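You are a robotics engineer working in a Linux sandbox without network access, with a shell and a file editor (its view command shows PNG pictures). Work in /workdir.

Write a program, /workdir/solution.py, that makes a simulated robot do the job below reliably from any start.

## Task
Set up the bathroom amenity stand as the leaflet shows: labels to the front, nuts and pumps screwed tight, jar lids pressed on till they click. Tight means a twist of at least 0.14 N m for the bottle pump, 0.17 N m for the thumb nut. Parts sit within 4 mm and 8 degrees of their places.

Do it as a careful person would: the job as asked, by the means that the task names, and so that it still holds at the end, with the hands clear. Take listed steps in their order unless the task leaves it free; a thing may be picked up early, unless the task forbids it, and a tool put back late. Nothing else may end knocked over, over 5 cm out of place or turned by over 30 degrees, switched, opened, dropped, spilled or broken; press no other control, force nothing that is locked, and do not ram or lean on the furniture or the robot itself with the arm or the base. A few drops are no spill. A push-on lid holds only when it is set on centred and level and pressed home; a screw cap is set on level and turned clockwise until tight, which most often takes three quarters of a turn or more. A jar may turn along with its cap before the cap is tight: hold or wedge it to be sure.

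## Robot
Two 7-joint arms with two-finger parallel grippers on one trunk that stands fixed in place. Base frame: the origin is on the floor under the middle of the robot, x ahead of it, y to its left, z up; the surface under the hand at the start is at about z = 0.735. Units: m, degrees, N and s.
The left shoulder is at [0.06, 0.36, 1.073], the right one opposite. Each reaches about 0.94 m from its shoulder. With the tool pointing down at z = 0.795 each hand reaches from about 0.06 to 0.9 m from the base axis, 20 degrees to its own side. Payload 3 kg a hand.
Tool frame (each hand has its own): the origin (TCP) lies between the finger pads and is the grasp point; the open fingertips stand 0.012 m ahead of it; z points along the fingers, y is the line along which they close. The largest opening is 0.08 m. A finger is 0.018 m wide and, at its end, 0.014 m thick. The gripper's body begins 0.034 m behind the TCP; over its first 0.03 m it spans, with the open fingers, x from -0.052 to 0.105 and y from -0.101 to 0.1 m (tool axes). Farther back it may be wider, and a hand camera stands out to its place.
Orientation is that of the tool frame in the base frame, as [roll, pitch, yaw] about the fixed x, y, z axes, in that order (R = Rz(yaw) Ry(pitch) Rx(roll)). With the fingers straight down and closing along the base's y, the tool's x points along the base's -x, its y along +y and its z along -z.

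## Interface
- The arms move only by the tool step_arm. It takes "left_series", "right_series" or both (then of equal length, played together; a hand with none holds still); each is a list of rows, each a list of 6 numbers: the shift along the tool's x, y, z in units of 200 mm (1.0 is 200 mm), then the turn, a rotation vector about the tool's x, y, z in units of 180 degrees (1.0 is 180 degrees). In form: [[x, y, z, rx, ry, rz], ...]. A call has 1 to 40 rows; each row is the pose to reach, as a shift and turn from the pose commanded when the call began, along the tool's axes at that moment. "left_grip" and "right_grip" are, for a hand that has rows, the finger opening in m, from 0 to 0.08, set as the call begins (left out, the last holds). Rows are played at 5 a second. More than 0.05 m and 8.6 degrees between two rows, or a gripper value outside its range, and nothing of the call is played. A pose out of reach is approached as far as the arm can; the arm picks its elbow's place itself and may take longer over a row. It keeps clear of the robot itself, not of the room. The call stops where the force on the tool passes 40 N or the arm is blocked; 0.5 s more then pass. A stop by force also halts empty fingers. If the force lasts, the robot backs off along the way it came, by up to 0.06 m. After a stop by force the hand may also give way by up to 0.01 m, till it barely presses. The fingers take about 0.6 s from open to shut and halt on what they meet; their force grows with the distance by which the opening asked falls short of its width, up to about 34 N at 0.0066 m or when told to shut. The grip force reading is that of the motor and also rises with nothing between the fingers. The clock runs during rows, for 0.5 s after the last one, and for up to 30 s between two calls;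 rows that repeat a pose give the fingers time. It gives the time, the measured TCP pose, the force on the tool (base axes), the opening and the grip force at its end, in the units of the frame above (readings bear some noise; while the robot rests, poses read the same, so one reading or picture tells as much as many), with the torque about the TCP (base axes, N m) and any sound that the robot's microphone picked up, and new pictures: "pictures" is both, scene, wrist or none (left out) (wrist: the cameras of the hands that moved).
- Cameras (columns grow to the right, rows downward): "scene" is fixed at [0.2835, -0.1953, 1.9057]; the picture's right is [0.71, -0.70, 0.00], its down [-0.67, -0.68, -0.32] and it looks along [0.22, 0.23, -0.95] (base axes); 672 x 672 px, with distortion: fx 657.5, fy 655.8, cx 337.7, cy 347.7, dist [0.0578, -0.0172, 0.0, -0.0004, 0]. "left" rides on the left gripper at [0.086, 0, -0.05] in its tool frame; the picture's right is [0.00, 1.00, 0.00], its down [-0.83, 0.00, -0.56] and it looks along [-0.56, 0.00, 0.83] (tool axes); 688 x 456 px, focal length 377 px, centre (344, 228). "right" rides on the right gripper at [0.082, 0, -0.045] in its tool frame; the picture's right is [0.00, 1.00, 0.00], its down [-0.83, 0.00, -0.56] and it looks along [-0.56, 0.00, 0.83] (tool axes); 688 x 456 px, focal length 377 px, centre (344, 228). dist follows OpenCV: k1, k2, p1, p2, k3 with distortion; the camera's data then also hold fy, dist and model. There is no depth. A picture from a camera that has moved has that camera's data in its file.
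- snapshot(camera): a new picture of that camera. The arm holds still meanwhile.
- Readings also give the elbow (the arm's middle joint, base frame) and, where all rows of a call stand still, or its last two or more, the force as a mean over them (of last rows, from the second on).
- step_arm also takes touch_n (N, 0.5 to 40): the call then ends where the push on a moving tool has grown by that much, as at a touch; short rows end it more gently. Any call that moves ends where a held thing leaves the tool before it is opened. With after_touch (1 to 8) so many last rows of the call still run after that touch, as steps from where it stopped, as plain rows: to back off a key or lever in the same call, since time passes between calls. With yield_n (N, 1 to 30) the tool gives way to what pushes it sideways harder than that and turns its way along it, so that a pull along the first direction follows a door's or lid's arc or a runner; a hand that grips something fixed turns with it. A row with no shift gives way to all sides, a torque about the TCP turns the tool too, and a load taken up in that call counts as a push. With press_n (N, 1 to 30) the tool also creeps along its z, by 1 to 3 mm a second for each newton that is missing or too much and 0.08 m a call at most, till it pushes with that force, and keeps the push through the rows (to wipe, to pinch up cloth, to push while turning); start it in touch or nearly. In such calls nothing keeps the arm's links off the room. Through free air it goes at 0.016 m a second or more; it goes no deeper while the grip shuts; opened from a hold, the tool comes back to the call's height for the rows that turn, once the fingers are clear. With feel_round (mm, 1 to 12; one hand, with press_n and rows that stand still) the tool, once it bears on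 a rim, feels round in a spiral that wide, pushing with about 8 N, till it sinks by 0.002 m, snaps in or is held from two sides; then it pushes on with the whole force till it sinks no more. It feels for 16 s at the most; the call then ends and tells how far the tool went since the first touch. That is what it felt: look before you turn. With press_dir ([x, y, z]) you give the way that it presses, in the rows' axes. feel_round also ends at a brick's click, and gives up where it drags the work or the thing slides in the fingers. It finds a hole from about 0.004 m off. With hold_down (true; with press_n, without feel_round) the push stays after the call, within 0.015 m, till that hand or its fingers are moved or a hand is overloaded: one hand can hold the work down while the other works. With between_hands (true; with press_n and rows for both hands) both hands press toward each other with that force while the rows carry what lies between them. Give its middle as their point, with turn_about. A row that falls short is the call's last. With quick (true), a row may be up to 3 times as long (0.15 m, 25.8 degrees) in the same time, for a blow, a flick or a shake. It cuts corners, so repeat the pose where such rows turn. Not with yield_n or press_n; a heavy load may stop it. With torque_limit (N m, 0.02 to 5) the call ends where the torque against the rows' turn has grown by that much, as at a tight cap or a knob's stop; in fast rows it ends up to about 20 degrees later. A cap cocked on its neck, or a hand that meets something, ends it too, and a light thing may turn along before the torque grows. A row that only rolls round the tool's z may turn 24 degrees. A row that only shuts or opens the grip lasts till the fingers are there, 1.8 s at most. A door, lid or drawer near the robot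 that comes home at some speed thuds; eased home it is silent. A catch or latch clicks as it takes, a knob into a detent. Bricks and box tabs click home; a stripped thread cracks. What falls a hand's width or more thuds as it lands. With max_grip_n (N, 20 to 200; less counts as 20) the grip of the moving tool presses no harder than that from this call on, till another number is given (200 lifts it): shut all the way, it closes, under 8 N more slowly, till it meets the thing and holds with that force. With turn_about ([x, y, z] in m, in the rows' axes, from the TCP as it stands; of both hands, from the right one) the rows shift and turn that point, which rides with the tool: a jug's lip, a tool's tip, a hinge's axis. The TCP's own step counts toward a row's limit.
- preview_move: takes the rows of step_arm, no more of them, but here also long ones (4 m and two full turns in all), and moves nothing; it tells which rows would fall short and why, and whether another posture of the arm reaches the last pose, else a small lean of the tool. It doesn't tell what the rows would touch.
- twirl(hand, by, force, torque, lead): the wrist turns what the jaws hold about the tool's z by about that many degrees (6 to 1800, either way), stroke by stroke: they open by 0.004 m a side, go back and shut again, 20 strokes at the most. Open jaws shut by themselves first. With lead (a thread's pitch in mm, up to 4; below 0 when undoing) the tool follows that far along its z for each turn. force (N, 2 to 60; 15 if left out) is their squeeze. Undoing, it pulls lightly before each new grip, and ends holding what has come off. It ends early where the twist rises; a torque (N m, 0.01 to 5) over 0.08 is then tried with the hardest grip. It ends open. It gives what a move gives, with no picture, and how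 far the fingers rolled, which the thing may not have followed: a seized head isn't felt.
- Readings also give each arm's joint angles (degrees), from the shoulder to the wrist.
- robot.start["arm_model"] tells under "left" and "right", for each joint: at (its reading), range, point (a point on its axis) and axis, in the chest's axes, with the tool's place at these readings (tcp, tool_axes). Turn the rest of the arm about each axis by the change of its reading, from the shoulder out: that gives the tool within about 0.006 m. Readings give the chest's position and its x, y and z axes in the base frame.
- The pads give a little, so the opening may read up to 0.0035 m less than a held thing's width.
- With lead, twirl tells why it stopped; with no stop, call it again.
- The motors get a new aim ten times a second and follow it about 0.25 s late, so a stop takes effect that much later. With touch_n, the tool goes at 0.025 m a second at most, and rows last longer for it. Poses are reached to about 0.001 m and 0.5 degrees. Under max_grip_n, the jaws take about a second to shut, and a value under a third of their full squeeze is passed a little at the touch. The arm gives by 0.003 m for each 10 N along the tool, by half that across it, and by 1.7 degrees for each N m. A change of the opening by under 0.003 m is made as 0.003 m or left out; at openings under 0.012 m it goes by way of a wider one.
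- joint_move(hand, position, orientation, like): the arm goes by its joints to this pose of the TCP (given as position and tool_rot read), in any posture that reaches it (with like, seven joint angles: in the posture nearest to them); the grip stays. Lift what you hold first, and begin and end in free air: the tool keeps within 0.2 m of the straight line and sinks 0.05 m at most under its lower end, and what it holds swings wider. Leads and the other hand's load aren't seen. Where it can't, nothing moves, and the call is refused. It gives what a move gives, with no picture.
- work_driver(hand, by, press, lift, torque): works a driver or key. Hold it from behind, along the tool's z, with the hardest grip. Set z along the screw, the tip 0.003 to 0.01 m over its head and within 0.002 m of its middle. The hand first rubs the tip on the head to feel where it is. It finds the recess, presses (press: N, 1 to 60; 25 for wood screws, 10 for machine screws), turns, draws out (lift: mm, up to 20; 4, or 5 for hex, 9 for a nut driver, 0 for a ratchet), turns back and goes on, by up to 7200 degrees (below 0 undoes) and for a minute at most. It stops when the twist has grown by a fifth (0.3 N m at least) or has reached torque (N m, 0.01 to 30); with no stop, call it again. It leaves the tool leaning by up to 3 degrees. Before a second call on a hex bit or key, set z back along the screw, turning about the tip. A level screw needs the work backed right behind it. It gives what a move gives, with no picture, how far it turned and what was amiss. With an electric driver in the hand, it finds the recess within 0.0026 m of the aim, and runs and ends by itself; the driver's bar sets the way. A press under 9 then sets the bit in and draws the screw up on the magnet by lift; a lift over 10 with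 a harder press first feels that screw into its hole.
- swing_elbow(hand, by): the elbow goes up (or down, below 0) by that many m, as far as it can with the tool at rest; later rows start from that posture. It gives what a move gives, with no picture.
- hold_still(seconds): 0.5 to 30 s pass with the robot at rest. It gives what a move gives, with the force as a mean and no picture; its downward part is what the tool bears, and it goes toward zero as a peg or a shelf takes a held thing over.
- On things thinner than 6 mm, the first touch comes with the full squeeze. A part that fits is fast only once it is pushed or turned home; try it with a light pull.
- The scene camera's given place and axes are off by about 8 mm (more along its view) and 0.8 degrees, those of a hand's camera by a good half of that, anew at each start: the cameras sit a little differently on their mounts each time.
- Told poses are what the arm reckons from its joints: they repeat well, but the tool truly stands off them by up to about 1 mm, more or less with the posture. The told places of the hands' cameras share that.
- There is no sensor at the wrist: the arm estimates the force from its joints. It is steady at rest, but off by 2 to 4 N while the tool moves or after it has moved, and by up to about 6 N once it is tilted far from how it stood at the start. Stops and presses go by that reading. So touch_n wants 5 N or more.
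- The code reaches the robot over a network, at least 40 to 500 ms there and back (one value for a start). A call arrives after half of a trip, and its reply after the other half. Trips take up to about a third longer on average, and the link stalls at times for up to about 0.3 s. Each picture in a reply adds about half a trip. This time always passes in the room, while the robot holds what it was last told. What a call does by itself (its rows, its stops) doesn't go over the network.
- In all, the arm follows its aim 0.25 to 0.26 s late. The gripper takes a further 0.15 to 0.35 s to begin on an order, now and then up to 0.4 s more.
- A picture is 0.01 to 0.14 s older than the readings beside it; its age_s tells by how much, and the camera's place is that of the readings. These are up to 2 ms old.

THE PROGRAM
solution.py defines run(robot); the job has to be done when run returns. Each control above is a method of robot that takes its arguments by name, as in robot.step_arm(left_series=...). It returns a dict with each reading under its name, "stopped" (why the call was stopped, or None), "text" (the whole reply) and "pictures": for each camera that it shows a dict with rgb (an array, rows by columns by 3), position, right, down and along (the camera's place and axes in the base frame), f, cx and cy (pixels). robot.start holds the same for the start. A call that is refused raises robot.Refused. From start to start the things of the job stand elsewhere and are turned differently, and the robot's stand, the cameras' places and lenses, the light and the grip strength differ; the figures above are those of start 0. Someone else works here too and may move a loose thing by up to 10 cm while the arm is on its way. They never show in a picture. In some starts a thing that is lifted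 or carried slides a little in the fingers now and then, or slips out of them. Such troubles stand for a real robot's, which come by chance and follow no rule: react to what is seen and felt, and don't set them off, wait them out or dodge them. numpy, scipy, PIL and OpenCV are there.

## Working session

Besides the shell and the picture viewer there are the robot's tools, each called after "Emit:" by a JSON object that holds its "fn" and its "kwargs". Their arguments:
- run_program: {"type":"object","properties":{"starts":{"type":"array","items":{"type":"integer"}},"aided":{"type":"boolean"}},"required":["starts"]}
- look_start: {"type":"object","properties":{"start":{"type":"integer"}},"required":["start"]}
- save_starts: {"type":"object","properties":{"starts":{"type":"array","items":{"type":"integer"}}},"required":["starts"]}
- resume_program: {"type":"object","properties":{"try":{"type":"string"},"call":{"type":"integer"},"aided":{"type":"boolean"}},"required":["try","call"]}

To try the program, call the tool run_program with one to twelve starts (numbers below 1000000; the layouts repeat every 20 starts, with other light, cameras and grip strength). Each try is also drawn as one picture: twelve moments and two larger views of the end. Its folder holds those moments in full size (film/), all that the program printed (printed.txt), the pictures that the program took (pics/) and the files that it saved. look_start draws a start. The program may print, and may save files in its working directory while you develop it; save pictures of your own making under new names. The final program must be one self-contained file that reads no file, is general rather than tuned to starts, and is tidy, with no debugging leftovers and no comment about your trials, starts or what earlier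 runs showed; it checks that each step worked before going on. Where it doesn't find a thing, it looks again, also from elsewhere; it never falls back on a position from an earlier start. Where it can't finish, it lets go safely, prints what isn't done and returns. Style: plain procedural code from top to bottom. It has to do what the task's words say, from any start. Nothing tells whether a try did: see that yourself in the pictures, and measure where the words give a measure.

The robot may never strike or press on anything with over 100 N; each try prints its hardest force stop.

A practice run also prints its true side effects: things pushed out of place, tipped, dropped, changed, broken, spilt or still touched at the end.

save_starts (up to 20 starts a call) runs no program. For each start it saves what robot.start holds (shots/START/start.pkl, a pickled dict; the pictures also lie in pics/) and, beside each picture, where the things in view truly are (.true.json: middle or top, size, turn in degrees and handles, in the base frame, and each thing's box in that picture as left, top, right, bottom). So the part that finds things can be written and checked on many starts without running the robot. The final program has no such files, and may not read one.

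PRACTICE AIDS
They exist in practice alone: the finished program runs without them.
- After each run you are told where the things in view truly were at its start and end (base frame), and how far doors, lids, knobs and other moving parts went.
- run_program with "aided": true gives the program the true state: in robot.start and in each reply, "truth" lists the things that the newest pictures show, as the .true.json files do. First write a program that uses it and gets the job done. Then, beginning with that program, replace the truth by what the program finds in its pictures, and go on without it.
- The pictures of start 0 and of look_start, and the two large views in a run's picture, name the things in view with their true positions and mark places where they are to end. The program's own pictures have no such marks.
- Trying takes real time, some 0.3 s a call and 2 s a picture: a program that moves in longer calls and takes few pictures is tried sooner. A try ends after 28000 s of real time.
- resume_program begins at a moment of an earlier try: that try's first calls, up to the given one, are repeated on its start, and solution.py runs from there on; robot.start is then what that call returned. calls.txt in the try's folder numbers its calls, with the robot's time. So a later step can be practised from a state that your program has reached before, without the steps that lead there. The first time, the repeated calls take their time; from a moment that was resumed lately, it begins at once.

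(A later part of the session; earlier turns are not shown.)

View /tmp/a.png

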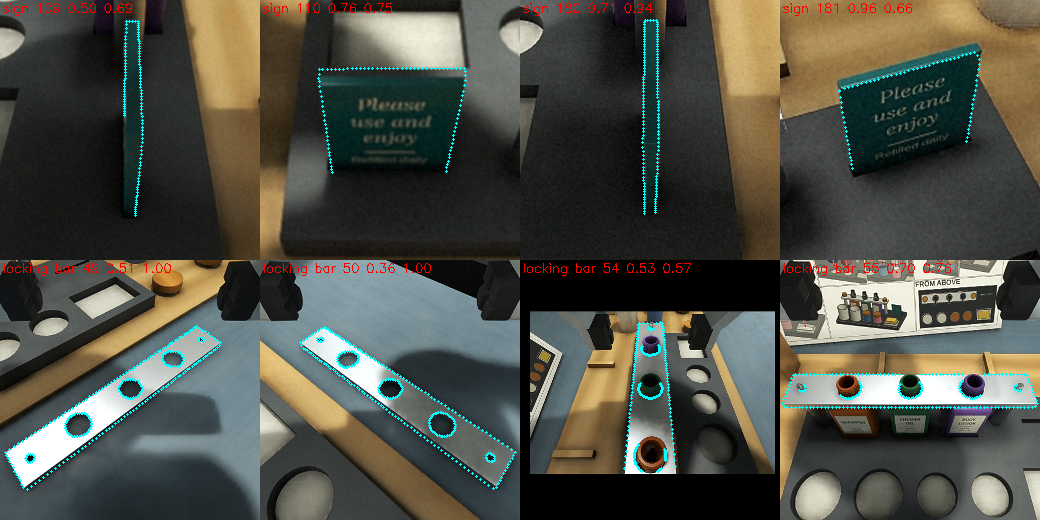

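```bash
cd /workdir; wc -l src/*.py; cat src/a_shapes.py
```

```text
  268 src/a_shapes.py
  280 src/b_arm.py
  271 src/c_camera.py
  355 src/d_vision.py
  169 src/e_plan.py
  145 src/f_parts.py
  271 src/g_hands.py
   77 src/h_main.py
   84 src/z_dev.py
 1920 total
"""Sets up the bathroom amenity stand.

Lengths are in mm and angles in degrees. A pose is a 4 x 4 matrix in the stand's frame: the origin
lies on the table under the middle of the stand, x points to its back, y to its left and z up.
"""
import cv2
import numpy as np
from scipy.optimize import least_squares
from scipy.spatial import ConvexHull
from scipy.spatial.transform import Rotation

# ---------------------------------------------------------------- poses

UP = np.array([0.0, 0.0, 1.0])
DOWN = np.diag([-1.0, 1.0, -1.0, 1.0])


def pose(x=0.0, y=0.0, z=0.0, yaw=0.0, pitch=0.0, roll=0.0):
    turn = Rotation.from_euler("xyz", [roll, pitch, yaw], degrees=True)
    return frame(turn.as_matrix(), [x, y, z])


def frame(axes, origin):
    """Pose, or array of poses, with these axes and this origin."""
    result = np.zeros(np.shape(axes)[:-2] + (4, 4))
    result[..., :3, :3], result[..., :3, 3], result[..., 3, 3] = axes, origin, 1.0
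    return result


def nudge(step):
    """Pose, or array of poses, from a shift and a rotation vector."""
    step = np.asarray(step, float)
    return frame(Rotation.from_rotvec(step[..., 3:], degrees=True).as_matrix(), step[..., :3])


def as_step(place):
    return np.r_[place[:3, 3], Rotation.from_matrix(place[:3, :3]).as_rotvec(degrees=True)]


def shifted(place, shift):
    return frame(place[..., :3, :3], place[..., :3, 3] + shift)


def inv(place):
    return np.linalg.inv(place)


def moved(place, points):
    return points @ np.swapaxes(place[..., :3, :3], -1, -2) + place[..., None, :3, 3]


def norm(vectors):
    return np.linalg.norm(vectors, axis=-1)


def unit(vectors):
    return vectors / (norm(vectors)[..., None] + 1e-9)


def dot(a, b):
    return (a * b).sum(-1)


def angle(a, b):
    return np.degrees(np.arccos(np.clip(dot(unit(a), unit(b)), -1, 1)))


# ---------------------------------------------------------------- shapes


def ring(z, a, b=None, corner=None, count=40):
    """Level outline at height z: a circle, or a rectangle with round corners."""
    b, corner = b or a, a if corner is None else corner
    t = (np.arange(count) + 0.5) * 2 * np.pi / count
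    x = np.sign(np.cos(t)) * (a - corner) + corner * np.cos(t)
    y = np.sign(np.sin(t)) * (b - corner) + corner * np.sin(t)
    return np.c_[x, y, np.full(count, z)]


def stack(*rings):
    """Corner points of a convex solid."""
    return np.vstack([ring(*sizes) for sizes in rings])


def block(x0, x1, y0, y1, z0, z1, corner=0.0, place=np.eye(4)):
    """Box with round upright edges: its pose, half sizes and corner radius."""
    middle = pose((x0 + x1) / 2, (y0 + y1) / 2, (z0 + z1) / 2)
    return place @ middle, np.abs([x1 - x0, y1 - y0, z1 - z0]) / 2, corner


def rod(radius, z0, z1, x=0.0, y=0.0):
    return block(x - radius, x + radius, y - radius, y + radius, z0, z1, radius)


def bundle(blocks):
    """The blocks as arrays: inverse poses, half sizes and corner radii."""
    places, halves, corners = zip(*blocks)
    return inv(np.array(places)), np.array(halves), np.array(corners, float)


def distances(blocks, points):
    """Signed distance from each block of a bundle to each point."""
    inverse, half, corner = blocks
    local = np.abs(moved(inverse, points)) - half[:, None]
    x, y = local[..., 0] + corner[:, None], local[..., 1] + corner[:, None]
    side = np.hypot(np.maximum(x, 0), np.maximum(y, 0)) + np.minimum(np.maximum(x, y), 0)
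    side, z = side - corner[:, None], local[..., 2]
    return np.hypot(np.maximum(side, 0), np.maximum(z, 0)) + np.minimum(np.maximum(side, z), 0)


def shell(blocks, spacing):
    """Points that cover the surface of these blocks."""
    points = []
    for place, half, corner in blocks:
        axes = [np.linspace(-h, h, int(np.ceil(2 * h / spacing)) + 1) for h in half]
        grid = np.stack(np.meshgrid(*axes), -1).reshape(-1, 3)
        grid = grid[(np.abs(grid) > half - 1e-6).any(1)]
        core = np.clip(grid[:, :2], corner - half[:2], half[:2] - corner)
        out = grid[:, :2] - core
        grid[:, :2] = core + unit(out) * np.minimum(norm(out), corner)[:, None]
        points.append(moved(place, grid))
    return np.vstack(points)


def grips(width, middles, yaws, leans, cost=0.0, backs=(0,)):
    """Ways to hold a thing: the tool's pose in the thing's frame, the width there and a cost."""
    return [(pose(*middle, yaw, lean) @ DOWN @ pose(z=-back), width, cost + 0.15 * rank + back / 20)
            for rank, middle in enumerate(middles) for yaw in yaws for lean in leans for back in backs]


ROUND, SQUARE = range(0, 360, 15), range(0, 360, 90)
SLIGHT = (0, 6, -6, 12, -12, 19, -19, 26, -26, 34, -34)
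STEEP = SLIGHT + (45, -45, 56, -56, 68, -68, 79, -79, 90, -90, 101, -101, 112, -112)
LABEL = np.array([[-22, -17.1, 23], [-22, 17.1, 23], [-22, 17.1, 62.7], [-22, -17.1, 62.7]])
ON_ITS_SIDE = [pose(pitch=90) @ pose(yaw=yaw) for yaw in SQUARE]

# solids: convex pieces of the outline; lines: sharp edges, with the way they face; blocks: the room
# that the thing takes; yaws: turns about its axis that leave its place the same; rests: ways to lie.
KINDS = {
    "bottle": dict(
        solids=[stack((0, 20, 20, 3), (2.5, 22, 22, 4.8), (76.6, 21.9, 21.9, 4.8), (79, 19, 19, 3.8)),
                stack((79, 10.7), (101, 10.7), (102, 10))],
        lines=[(ring(102, 7.7), UP), (LABEL, np.array([-1.0, 0, 0]))],
        blocks=[block(-22, 22, -22, 22, 0, 79, 4.8), rod(10.7, 79, 102)],
        grips=grips(21.4, [(0, 0, 95)], ROUND, STEEP[:17])
        + grips(44, [(0, 0, 48), (0, 0, 60), (0, 0, 35), (0, 0, 72), (0, 0, 22)], SQUARE, STEEP, 0.3, (0, 10, 18)),
        yaws=[0], rests=ON_ITS_SIDE),
    "bar": dict(
        solids=[stack((0, 19, 130, 0, 4), (8, 19, 130, 0, 4))],
        lines=[(ring(8, 12.4) + [0, y, 0], UP) for y in (-65, 0, 65)]
        + [(ring(8, 3.7, count=16) + [0, y, 0], UP) for y in (-115, 115)],
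        blocks=[block(-19, 19, -130, 130, 0, 8)],
        grips=grips(38, [(0, 0, 13.7), (0, 0, 9)], (90, 270), (0,))
        + grips(38, [(0, y, z) for y in (0, 20, -20) for z in (14.7, 9)], (90, 270), SLIGHT[1:], 0.3),
        yaws=[0, 180], rests=[]),
    "nut": dict(
        solids=[stack((0, 11), (1, 11.9), (11, 11.9), (17, 10.4))],
        lines=[(ring(17, 10.4), UP)],
        blocks=[rod(11.8, 0, 17)],
        grips=grips(23, [(0, 0, 14.5)], ROUND, STEEP),
        yaws=ROUND, rests=ON_ITS_SIDE[:1]),
    "pump": dict(
        solids=[stack((0, 15), (15.5, 14.8), (19, 12.5)), stack((23, 10.7), (36, 10.7), (37, 9.8)),
                stack((30.5, 10, 3.5, 0, 4), (37, 10, 3.5, 0, 4)) - [15, 0, 0],
                stack((-73, 2.5, 2.5, 2.5, 12), (0, 2.5, 2.5, 2.5, 12))],
        lines=[],
        blocks=[rod(15, 0, 17), rod(11, 17, 37), block(-25, 0, -3.5, 3.5, 30.5, 37), rod(2.5, -73, 0)],
        grips=grips(30, [(0, 0, 15), (0, 0, 17.5)], [yaw for yaw in ROUND if abs(yaw % 180 - 90) > 40], STEEP),
        yaws=[0], rests=ON_ITS_SIDE),
    "sign": dict(
        solids=[stack((0, 2.4, 27.5, 0, 4), (74, 2.4, 27.5, 0, 4))],
        lines=[],
        blocks=[block(-2.4, 2.4, -27.5, 27.5, 0, 74)],
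        grips=grips(4.8, [(0, 0, 68)], (90, 270), SLIGHT)
        + grips(55, [(0, 0, 62)], (0, 180), STEEP, 1.0, (0, 12, 16)),
        yaws=[0, 180], rests=ON_ITS_SIDE[:1]),
    "jar": dict(
        solids=[stack((0, 21), (1.2, 22), (52, 22.1))],
        lines=[(ring(52, 18.8), UP), (ring(52, 22.1), UP)],
        blocks=[rod(22, 0, 52)],
        grips=grips(44, [(0, 0, 44), (0, 0, 50), (0, 0, 30)], ROUND, STEEP),
        yaws=ROUND, rests=ON_ITS_SIDE[:1]),
    "lid": dict(
        solids=[stack((6.5, 22.4), (17, 22.4), (17.4, 22.1)), stack((0, 18.3), (6.5, 18.3))],
        lines=[(ring(17.4, 22.1), UP)],
        blocks=[rod(22.5, 6.5, 17.5), rod(18.3, 0, 6.5)],
        grips=grips(44.5, [(0, 0, 19)], ROUND, SLIGHT),
        yaws=ROUND, rests=[]),
    "mug": dict(
        solids=[stack((0, 24.9), (1.5, 25.9), (78, 28.6))],
        lines=[(ring(78, 25.3), UP), (ring(78, 28.6), UP)],
        blocks=[rod(27.3, 0, 39), rod(28.6, 39, 78)],
        grips=grips(57, [(0, 0, 70), (0, 0, 77), (0, 0, 52), (0, 0, 38)], ROUND, STEEP),
        yaws=ROUND, rests=[pose(pitch=88)]),
    "dish": dict(
        solids=[stack((0, 25.2, 36.5, 4.4), (1.5, 26.4, 37.7, 5.4), (24, 26.8, 38.1, 5.4))],
        lines=[(ring(24, 23.7, 35, 2.4), UP), (ring(24, 26.7, 38, 5.4), UP)],
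        blocks=[block(-26.7, 26.7, -38, 38, 0, 3, 5.4), block(-26.7, -23.7, -35, 35, 3, 24),
                block(23.7, 26.7, -35, 35, 3, 24), block(-24, 24, -38, -35, 3, 24),
                block(-24, 24, 35, 38, 3, 24)],
        grips=grips(53.4, [(0, 0, 24.5), (0, 0, 18)], (90, 270), SLIGHT)
        + grips(3, [(x, 0, 24.5) for x in (-25.2, 25.2)], (90, 270), SLIGHT, 0.3),
        yaws=[0, 180], rests=ON_ITS_SIDE[:1]),
    "soap": dict(
        solids=[stack(*[(z, 18 - cut, 28 - cut, 7.7 - cut)
                        for rise, cut in ((6.7, 0), (3.5, 0.8), (1.1, 3.1), (0, 6.5))
                        for z in (rise, 26 - rise)])],
        lines=[],
        blocks=[block(-18, 18, -28, 28, 0, 26, 7.7)],
        grips=grips(56, [(0, 0, 27.5)], (0, 180), SLIGHT[:5])
        + grips(36, [(0, 0, 20)], (90, 270), STEEP, 0.3),
        yaws=[0, 180], rests=ON_ITS_SIDE[:2]),
}

# The stand: heights, light-floored pockets (x, y, half sizes, corner radius) and posts.
BOARD, FLOOR, SLAB, POST, STUD = 9.0, 16.9, 27.4, 98.0, 115.0
SLAB_OUTLINE = (-1.0, 0.0, 85.35, 186.7, 0.0)
POCKETS = [(45, y, 22.5, 22.5, 0) for y in (107, 42, -23)] \
    + [(-45, y, 27.1, 27.1, 27.1) for y in (148, 78)] \
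    + [(-45, y, 22.6, 22.6, 22.6) for y in (12, -50)] + [(-45, -132.2, 27.65, 38.8, 0)]
POSTS = (157, -73)

# What stands fixed round the stand. The first blocks are tops on which things rest.
TOPS = [block(-385, 485, -614, 659, -100, 0), block(-120, 188, -428, 428, -50, BOARD),
        block(-86.4, 84.4, -186.7, 186.7, -50, SLAB)]
FIXTURES = [rod(8, SLAB, POST, 45, y) for y in POSTS] + [rod(2.7, POST, STUD, 45, y) for y in POSTS] \
    + [block(120, 170, 231, 414, 0, 90), block(10, 60, -412, -398, 0, 23),
       block(130, 180, 84, 92, 0, 21), block(130, 180, -92, -84, 0, 21)]
WALLS = [block(48, 900, 540, 760, -100, 1500), block(-900, 900, -900, -614, -100, 1500),
         block(485, 900, -900, 900, -100, 1500),
         block(0, 200, -335, 335, -100, 310, place=pose(212, pitch=24))]

# The leaflet's steps: each part with its kind, its colour, its place and the part that it goes on.
PARTS = [
    ("shampoo bottle", "bottle", "orange", (45, 107, FLOOR), None),
    ("shower gel bottle", "bottle", "green", (45, 42, FLOOR), None),
    ("body lotion bottle", "bottle", "purple", (45, -23, FLOOR), None),
    ("locking bar", "bar", "white", (45, 42, POST), None),
    ("left thumb nut", "nut", "brass", (45, 157, 106), "locking bar"),
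    ("right thumb nut", "nut", "brass", (45, -73, 106), "locking bar"),
    ("shampoo pump", "pump", "black", (45, 107, 107), "shampoo bottle"),
    ("shower gel pump", "pump", "black", (45, 42, 107), "shower gel bottle"),
    ("body lotion pump", "pump", "black", (45, -23, 107), "body lotion bottle"),
    ("sign", "sign", "teal", (45.4, -138.2, FLOOR), None),
    ("blue jar", "jar", "blue", (-45, 12, FLOOR), None),
    ("pink jar", "jar", "pink", (-45, -50, FLOOR), None),
    ("blue jar's lid", "lid", "tan", (-45, 12, 62.4), "blue jar"),
    ("pink jar's lid", "lid", "tan", (-45, -50, 62.4), "pink jar"),
    ("right mug", "mug", "white", (-45, 78, FLOOR), None),
    ("left mug", "mug", "white", (-45, 148, FLOOR), None),
    ("soap dish", "dish", "white", (-45, -132.2, FLOOR), None),
    ("soap", "soap", "yellow", (-45, -132.2, FLOOR + 3), "soap dish"),
]

# For each kind: how far over its place it is let go or starts to screw, and how deep it is in by then.
SEATS = dict(bottle=(0, 10.5), bar=(0, 21), nut=(6.4, 3), pump=(9.5, 76), sign=(0, 10.5), jar=(0, 10.5),
             lid=(0, 6.5), mug=(0, 10.5), dish=(0, 10.5), soap=(7.5, 13))

# Where the holders beside the stand would have their parts; these are the first poses to be checked.
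HOLDERS = dict(bar=[pose(155, 0, 21)], sign=[pose(35, -405, BOARD, 90)],
               pump=[pose(145, y, 90) for y in (261, 323, 385)])

# ---------------------------------------------------------------- state

arms = {}    # for each hand: readings, calibration and what it holds
things = {}  # for each part: kind, colour, pose and whether it is in its place
link = {}    # the robot and its last reply
```

```bash
cd /workdir; cat src/b_arm.py
```

```text
# ---------------------------------------------------------------- the arms

ROLL_RANGE = {"left": (-209, 119), "right": (-119, 209)}
LENS, LENS_AXIS = np.array([86.0, 0.0, -50.0]), np.array([-0.563, 0.0, 0.826])
FINGER = shell([block(-9, 9, 0, 14, -7, 12.5), block(-10.5, 10.5, 1, 17, -22, -7),
                block(-13, 13, 1, 26, -34, -22)], 4.7)
PALM = shell([block(-20, 20, -103, 103, -110, -34, 6), block(-53, -28, -18, 18, -82, -44),
              block(-14, 14, -14, 14, -14, 14, place=pose(96, 0, -65, pitch=-34)),
              block(-35, 35, -5, 5, -5, 5, place=pose(55, 0, -83, pitch=-24))], 9)
CUFF = shell([block(-45, 45, -45, 97, -160, -106, 25), block(-6, 6, -105, -45, -135, -106)], 14)


def hand_points(width):
    """Points on the hand in the tool's frame, and how far each has to keep from things."""
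    finger = FINGER + [0, width / 2, 0]
    points = np.vstack([finger, finger * [1, -1, 1], PALM, CUFF])
    return points, np.repeat([0.7, 2.0, 5.0], [2 * len(FINGER), len(PALM), len(CUFF)])


def posture(hand, tools):
    """How the arm would stand at these tool poses, with its elbow up."""
    shoulder = moved(inv(arms[hand]["stand"]), arms[hand]["shoulder"][None])[0]
    along, point = tools[..., :3, 2], tools[..., :3, 3]

    def across(vector, axis):
        return vector - dot(vector, axis)[..., None] * axis

    outward = unit((point - shoulder) * [1, 1, 0])
    offset = unit(across(outward, along))
    for _ in range(5):
        wrist = point - 207 * along - 88 * offset
        span, line = norm(wrist - shoulder), unit(wrist - shoulder)
        bend = np.arccos(np.clip((393 ** 2 + span ** 2 - 327 ** 2) / (2 * 393 * span), -1, 1)) + 0.211
        forearm = line * np.cos(bend)[..., None] - unit(across(UP, line)) * np.sin(bend)[..., None]
        offset = unit(across(forearm + 0.25 * outward, along))
    back = -tools[..., :3, 0]
    roll = np.degrees(np.arctan2(dot(np.cross(back, offset), along), dot(back, offset)))
    middle, side, level = np.mean(ROLL_RANGE[hand]), np.cross(offset, along), unit(np.cross(UP, forearm))
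    return dict(wrist=wrist, forearm=forearm, side=side, span=span,
                wring=np.degrees(np.arctan2(dot(np.cross(side, level), forearm), dot(side, level))),
                roll=(roll - middle + 180) % 360 - 180 + middle,
                fold=np.degrees(np.arctan2(dot(forearm, offset), dot(forearm, along))),
                twist=angle(offset, across(outward, along)))


def lean_cost(lean):
    return lean / 25 + (lean / 60) ** 2


def strain(hand, tools):
    """Cost of holding the tool at these poses; infinite where the arm can't."""
    arm = posture(hand, tools)
    lean = angle(tools[..., :3, 2], -UP)
    spare = np.minimum(arm["roll"] - ROLL_RANGE[hand][0], ROLL_RANGE[hand][1] - arm["roll"])
    able = (arm["span"] < 713) & (arm["span"] > 270) & (spare > 10 + 0.15 * lean) \
        & (arm["fold"] > 0.3 * lean - 3) & (arm["twist"] < 70)
    cost = lean_cost(lean) + np.maximum(arm["span"] - 690, 0) / 25 + np.maximum(45 - spare, 0) / 25 \
        + np.maximum(20 - arm["fold"], 0) / 20
    return np.where(able, cost, np.inf)


def blocks_of(name, place):
    return [(place @ own, half, corner) for own, half, corner in KINDS[things[name]["kind"]]["blocks"]]


def part_blocks(without=()):
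    """The blocks of all parts whose places are known."""
    return [piece for name, thing in things.items() if thing["pose"] is not None and name not in without
            for piece in blocks_of(name, thing["pose"])]


def obstacles(hand, without=(), more=()):
    """Everything that this hand could run into, as a bundle that begins with the tops."""
    idle = moved(inv(arms[hand]["stand"]), rest_point(other(hand))[None])[0]
    idle_arm = block(-450, 60, -110, 135, -15, 500, place=pose(*idle))
    return bundle(TOPS + FIXTURES + WALLS + part_blocks(without) + [idle_arm] + list(more))


def gaps(hand, tool, body, blocks):
    """Spare room between each block and the arm, whose hand and load are given as body."""
    points, needs = moved(tool, body[0]), body[1]
    arm = posture(hand, tool)
    wrist, side, forearm, axis = arm["wrist"], arm["side"], arm["forearm"], tool[:3, 2]
    balls = np.array([tool[:3, 3] - 185 * axis, tool[:3, 3] - 245 * axis, wrist, wrist + 45 * side,
                      wrist + 80 * side, wrist + 72 * side - 80 * forearm,
                      wrist + 55 * side - 160 * forearm, wrist - 250 * forearm, points.mean(0)])
    reach = norm(points - balls[-1]).max()
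    clear = distances(blocks, balls) - [58, 58, 66, 62, 58, 55, 55, 70, reach]
    near = clear[:, -1] < 25
    clear[near, -1] = (distances([part[near] for part in blocks], points) - needs).min(1)
    return clear.min(1)


def other(hand):
    return "left" if hand == "right" else "right"


def rest_point(hand):
    """Where an idle hand waits, in the base frame."""
    return arms[hand]["shoulder"] + [370, 0, -10]


def reading(hand, name):
    return link["reply"][f"{hand}_{name}"]


def told_pose(hand):
    axes = Rotation.from_euler("xyz", reading(hand, "tool_rot"), degrees=True).as_matrix()
    return frame(axes, 1000 * np.array(reading(hand, "position")))


def tool_pose(hand):
    return inv(arms[hand]["stand"]) @ told_pose(hand)


def opening(hand):
    return 1000 * reading(hand, "gripper_width")


def roll_of(hand):
    return reading(hand, "joint angles")[6] * (1 if hand == "left" else -1)


def play(hand, steps, width=None, **options):
    """Plays steps (shift and rotation vector in the tool's axes) and tells why they stopped."""
    options[f"{hand}_series"] = (np.array(steps, float) / [200, 200, 200, 180, 180, 180]).tolist()
    if width is not None:
        options[f"{hand}_grip"] = float(np.clip(width, 0, 80)) / 1000
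    link["reply"] = link["robot"].step_arm(**options)
    link["heard"] += link["reply"]["text"].partition("heard:")[2].partition("\n")[0]
    log_call(hand, steps, width, options)  # DEV
    return link["reply"]["stopped"]


def follow(hand, path, width=None, picture=False, **options):
    """Moves through these poses, in as many calls as it takes; tells why it stopped."""
    while path:
        start = tool_pose(hand)
        path = between(start, path[0], 48, 8.4) + path[1:]
        steps = [as_step(inv(start) @ place) for place in path[:40]]
        count = next((i for i, step in enumerate(steps) if norm(step[3:]) > 150), len(steps))
        path = path[count:]
        if picture and not path:
            options["pictures"] = "wrist"
        stopped = play(hand, steps[:count], width, **options)
        if stopped:
            return stopped
    return None


def roll(hand, degrees, shift=(0, 0, 0), rate=23.5, **options):
    """Turns the tool about its own axis, clockwise as seen from behind, and shifts it along its axes."""
    count = max(1, int(np.ceil(abs(degrees) / rate)))
    return play(hand, np.arange(1, count + 1)[:, None] / count * np.r_[shift, 0, 0, degrees], **options)


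def square_elbow(hand):
    """Brings an elbow that has drifted sideways back up, in small swings that leave the tool in place."""
    for _ in range(6):
        joints, arm = np.array(reading(hand, "joint angles")), posture(hand, tool_pose(hand))
        if abs(joints[2]) < 10:
            break
        sign = 1 if hand == "left" else -1
        square = np.array([joints[0] + joints[2] * np.cos(np.radians(joints[1])), joints[1], 0, joints[3],
                           sign * arm["wring"], joints[5], sign * arm["roll"]])
        like = joints + (square - joints) * min(1, 20 / abs(joints[2]))
        link["reply"] = link["robot"].joint_move(hand=hand, position=reading(hand, "position"),
                                                 orientation=reading(hand, "tool_rot"), like=like.tolist())
        log_elbow(hand, joints, square)  # DEV
        if abs(reading(hand, "joint angles")[2] - joints[2]) < 3:
            break


def between(start, goal, shift=45.0, turn=8.0, laps=0):
    """Even steps from start to goal; laps adds whole turns about the vertical."""
    change = Rotation.from_matrix(goal[:3, :3] @ start[:3, :3].T)
    quaternion = change.as_quat(canonical=True)
    yaw = np.degrees(2 * np.arctan2(quaternion[2], quaternion[3])) + 360 * laps
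    tip = (Rotation.from_rotvec(-yaw * UP, degrees=True) * change).as_rotvec(degrees=True)
    way = goal[:3, 3] - start[:3, 3]
    count = int(max(1, np.ceil(norm(way) / shift), np.ceil((abs(yaw) + norm(tip)) / turn)))
    parts = np.arange(1, count + 1)[:, None] / count
    turns = Rotation.from_rotvec(parts * yaw * UP, degrees=True) \
        * Rotation.from_rotvec(parts * tip, degrees=True)
    return list(frame(turns.as_matrix() @ start[:3, :3], start[:3, 3] + parts * way))


def swing(hand, start, goal):
    """Steps from start to goal that turn the way the last joint allows, or None."""
    for laps in (0, 1, -1):
        path = between(start, goal, laps=laps)
        arm = posture(hand, np.array([start] + path))
        if np.abs(np.diff(arm["roll"])).max() < 90 and arm["span"][1:].max() < 716 \
                and arm["span"][1:].min() > 240 and arm["twist"][1:].max() < 80:
            return path
    return None


def load_points(hand, width):
    """Like hand_points, with the thing in the hand added."""
    points, needs = hand_points(width)
    if arms[hand]["holds"]:
        name, grip = arms[hand]["holds"], arms[hand]["grip"]
        load = moved(inv(grip), shell(KINDS[things[name]["kind"]]["blocks"], 7))
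        points, needs = np.vstack([points, load]), np.r_[needs, np.full(len(load), 1.0)]
    return points, needs


def route(hand, goal, width):
    """The way to the goal in two parts: up as far as is needed and across, then down. Or None."""
    start, blocks = tool_pose(hand), obstacles(hand, [arms[hand]["holds"]])
    body = load_points(hand, width)
    base = max(min(start[2, 3], 170), goal[2, 3])
    if not arms[hand]["holds"] and norm((goal - start)[:2, 3]) > 40:
        base = max(base, 150)
    inward = unit((moved(inv(arms[hand]["stand"]), rest_point(hand)[None])[0] - start[:3, 3]) * [1, 1, 0])
    best, best_merit = None, -np.inf
    for detour in (False, True):
        for rise in (0, 25, 50, 80, 120, 170):
            first, last = (shifted(end, UP * max(base + rise - end[2, 3], 0)) for end in (start, goal))
            corners = [first, last]
            if detour:
                pivot = first[:3, 3] + 150 * inward
                corners[1:1] = [frame(first[:3, :3], pivot), frame(last[:3, :3], pivot)]
            legs = [swing(hand, a, b) for a, b in zip(corners, corners[1:])]
            if None in legs:
                continue
            across = [first] + sum(legs, [])
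            room = min(gaps(hand, place, body, blocks).min() for place in across)
            merit = min(room, 18) - 0.03 * rise - 3 * detour
            if room > 0 and merit > best_merit:
                up = between(start, first, 35) + [first] if first[2, 3] > start[2, 3] + 1 else []
                down = between(last, goal, 35) + [goal]
                best, best_merit = (up + sum((leg + leg[-1:] for leg in legs), [])[:-1], down), merit
            if best_merit > 18 - 0.03 * rise - 3 * detour - 0.7:
                return best
    return best


def travel(hand, goal, width=None, picture=False):
    """Brings the tool to the goal through free air, after the other hand has made way."""
    if not arms[other(hand)]["resting"]:
        rest(other(hand))
    arms[hand]["resting"] = False
    go(hand, goal, width, picture)


def go(hand, goal, width=None, picture=False):
    way = route(hand, goal, max(opening(hand), width or 0))
    if way is None:
        raise RuntimeError(f"no free way for the {hand} hand")
    stopped = follow(hand, way[0], width)
    if not stopped:
        square_elbow(hand)
        stopped = follow(hand, way[1], picture=picture)
    miss = as_step(inv(goal) @ tool_pose(hand))
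    if stopped or norm(miss[:3]) > 6 or norm(miss[3:]) > 4:
        raise RuntimeError(f"the {hand} hand didn't arrive: {stopped}")


def rest(hand):
    go(hand, inv(arms[hand]["stand"]) @ pose(*rest_point(hand)) @ DOWN)
    arms[hand]["resting"] = True


def wake(robot):
    """Takes the first readings and draws both hands back to where they wait."""
    link.update(robot=robot, reply=robot.start, heard="", rooms={}, aim=None)
    chest = 1000 * np.array(robot.start["chest position"])
    for hand in ROLL_RANGE:
        arms[hand] = dict(shoulder=chest + 1000 * np.array(robot.start["arm_model"][hand]["point"][0]),
                          stand=np.eye(4), mount=np.eye(4), holds=None, grip=None, resting=True,
                          gain=np.ones(3, np.float32), failed=[])
    for hand in ROLL_RANGE:
        start, goal = tool_pose(hand), pose(*rest_point(hand)) @ DOWN
        back = frame(start[:3, :3], [goal[0, 3], start[1, 3], goal[2, 3]])
        follow(hand, between(start, back) + between(back, goal), 80)
        square_elbow(hand)
```

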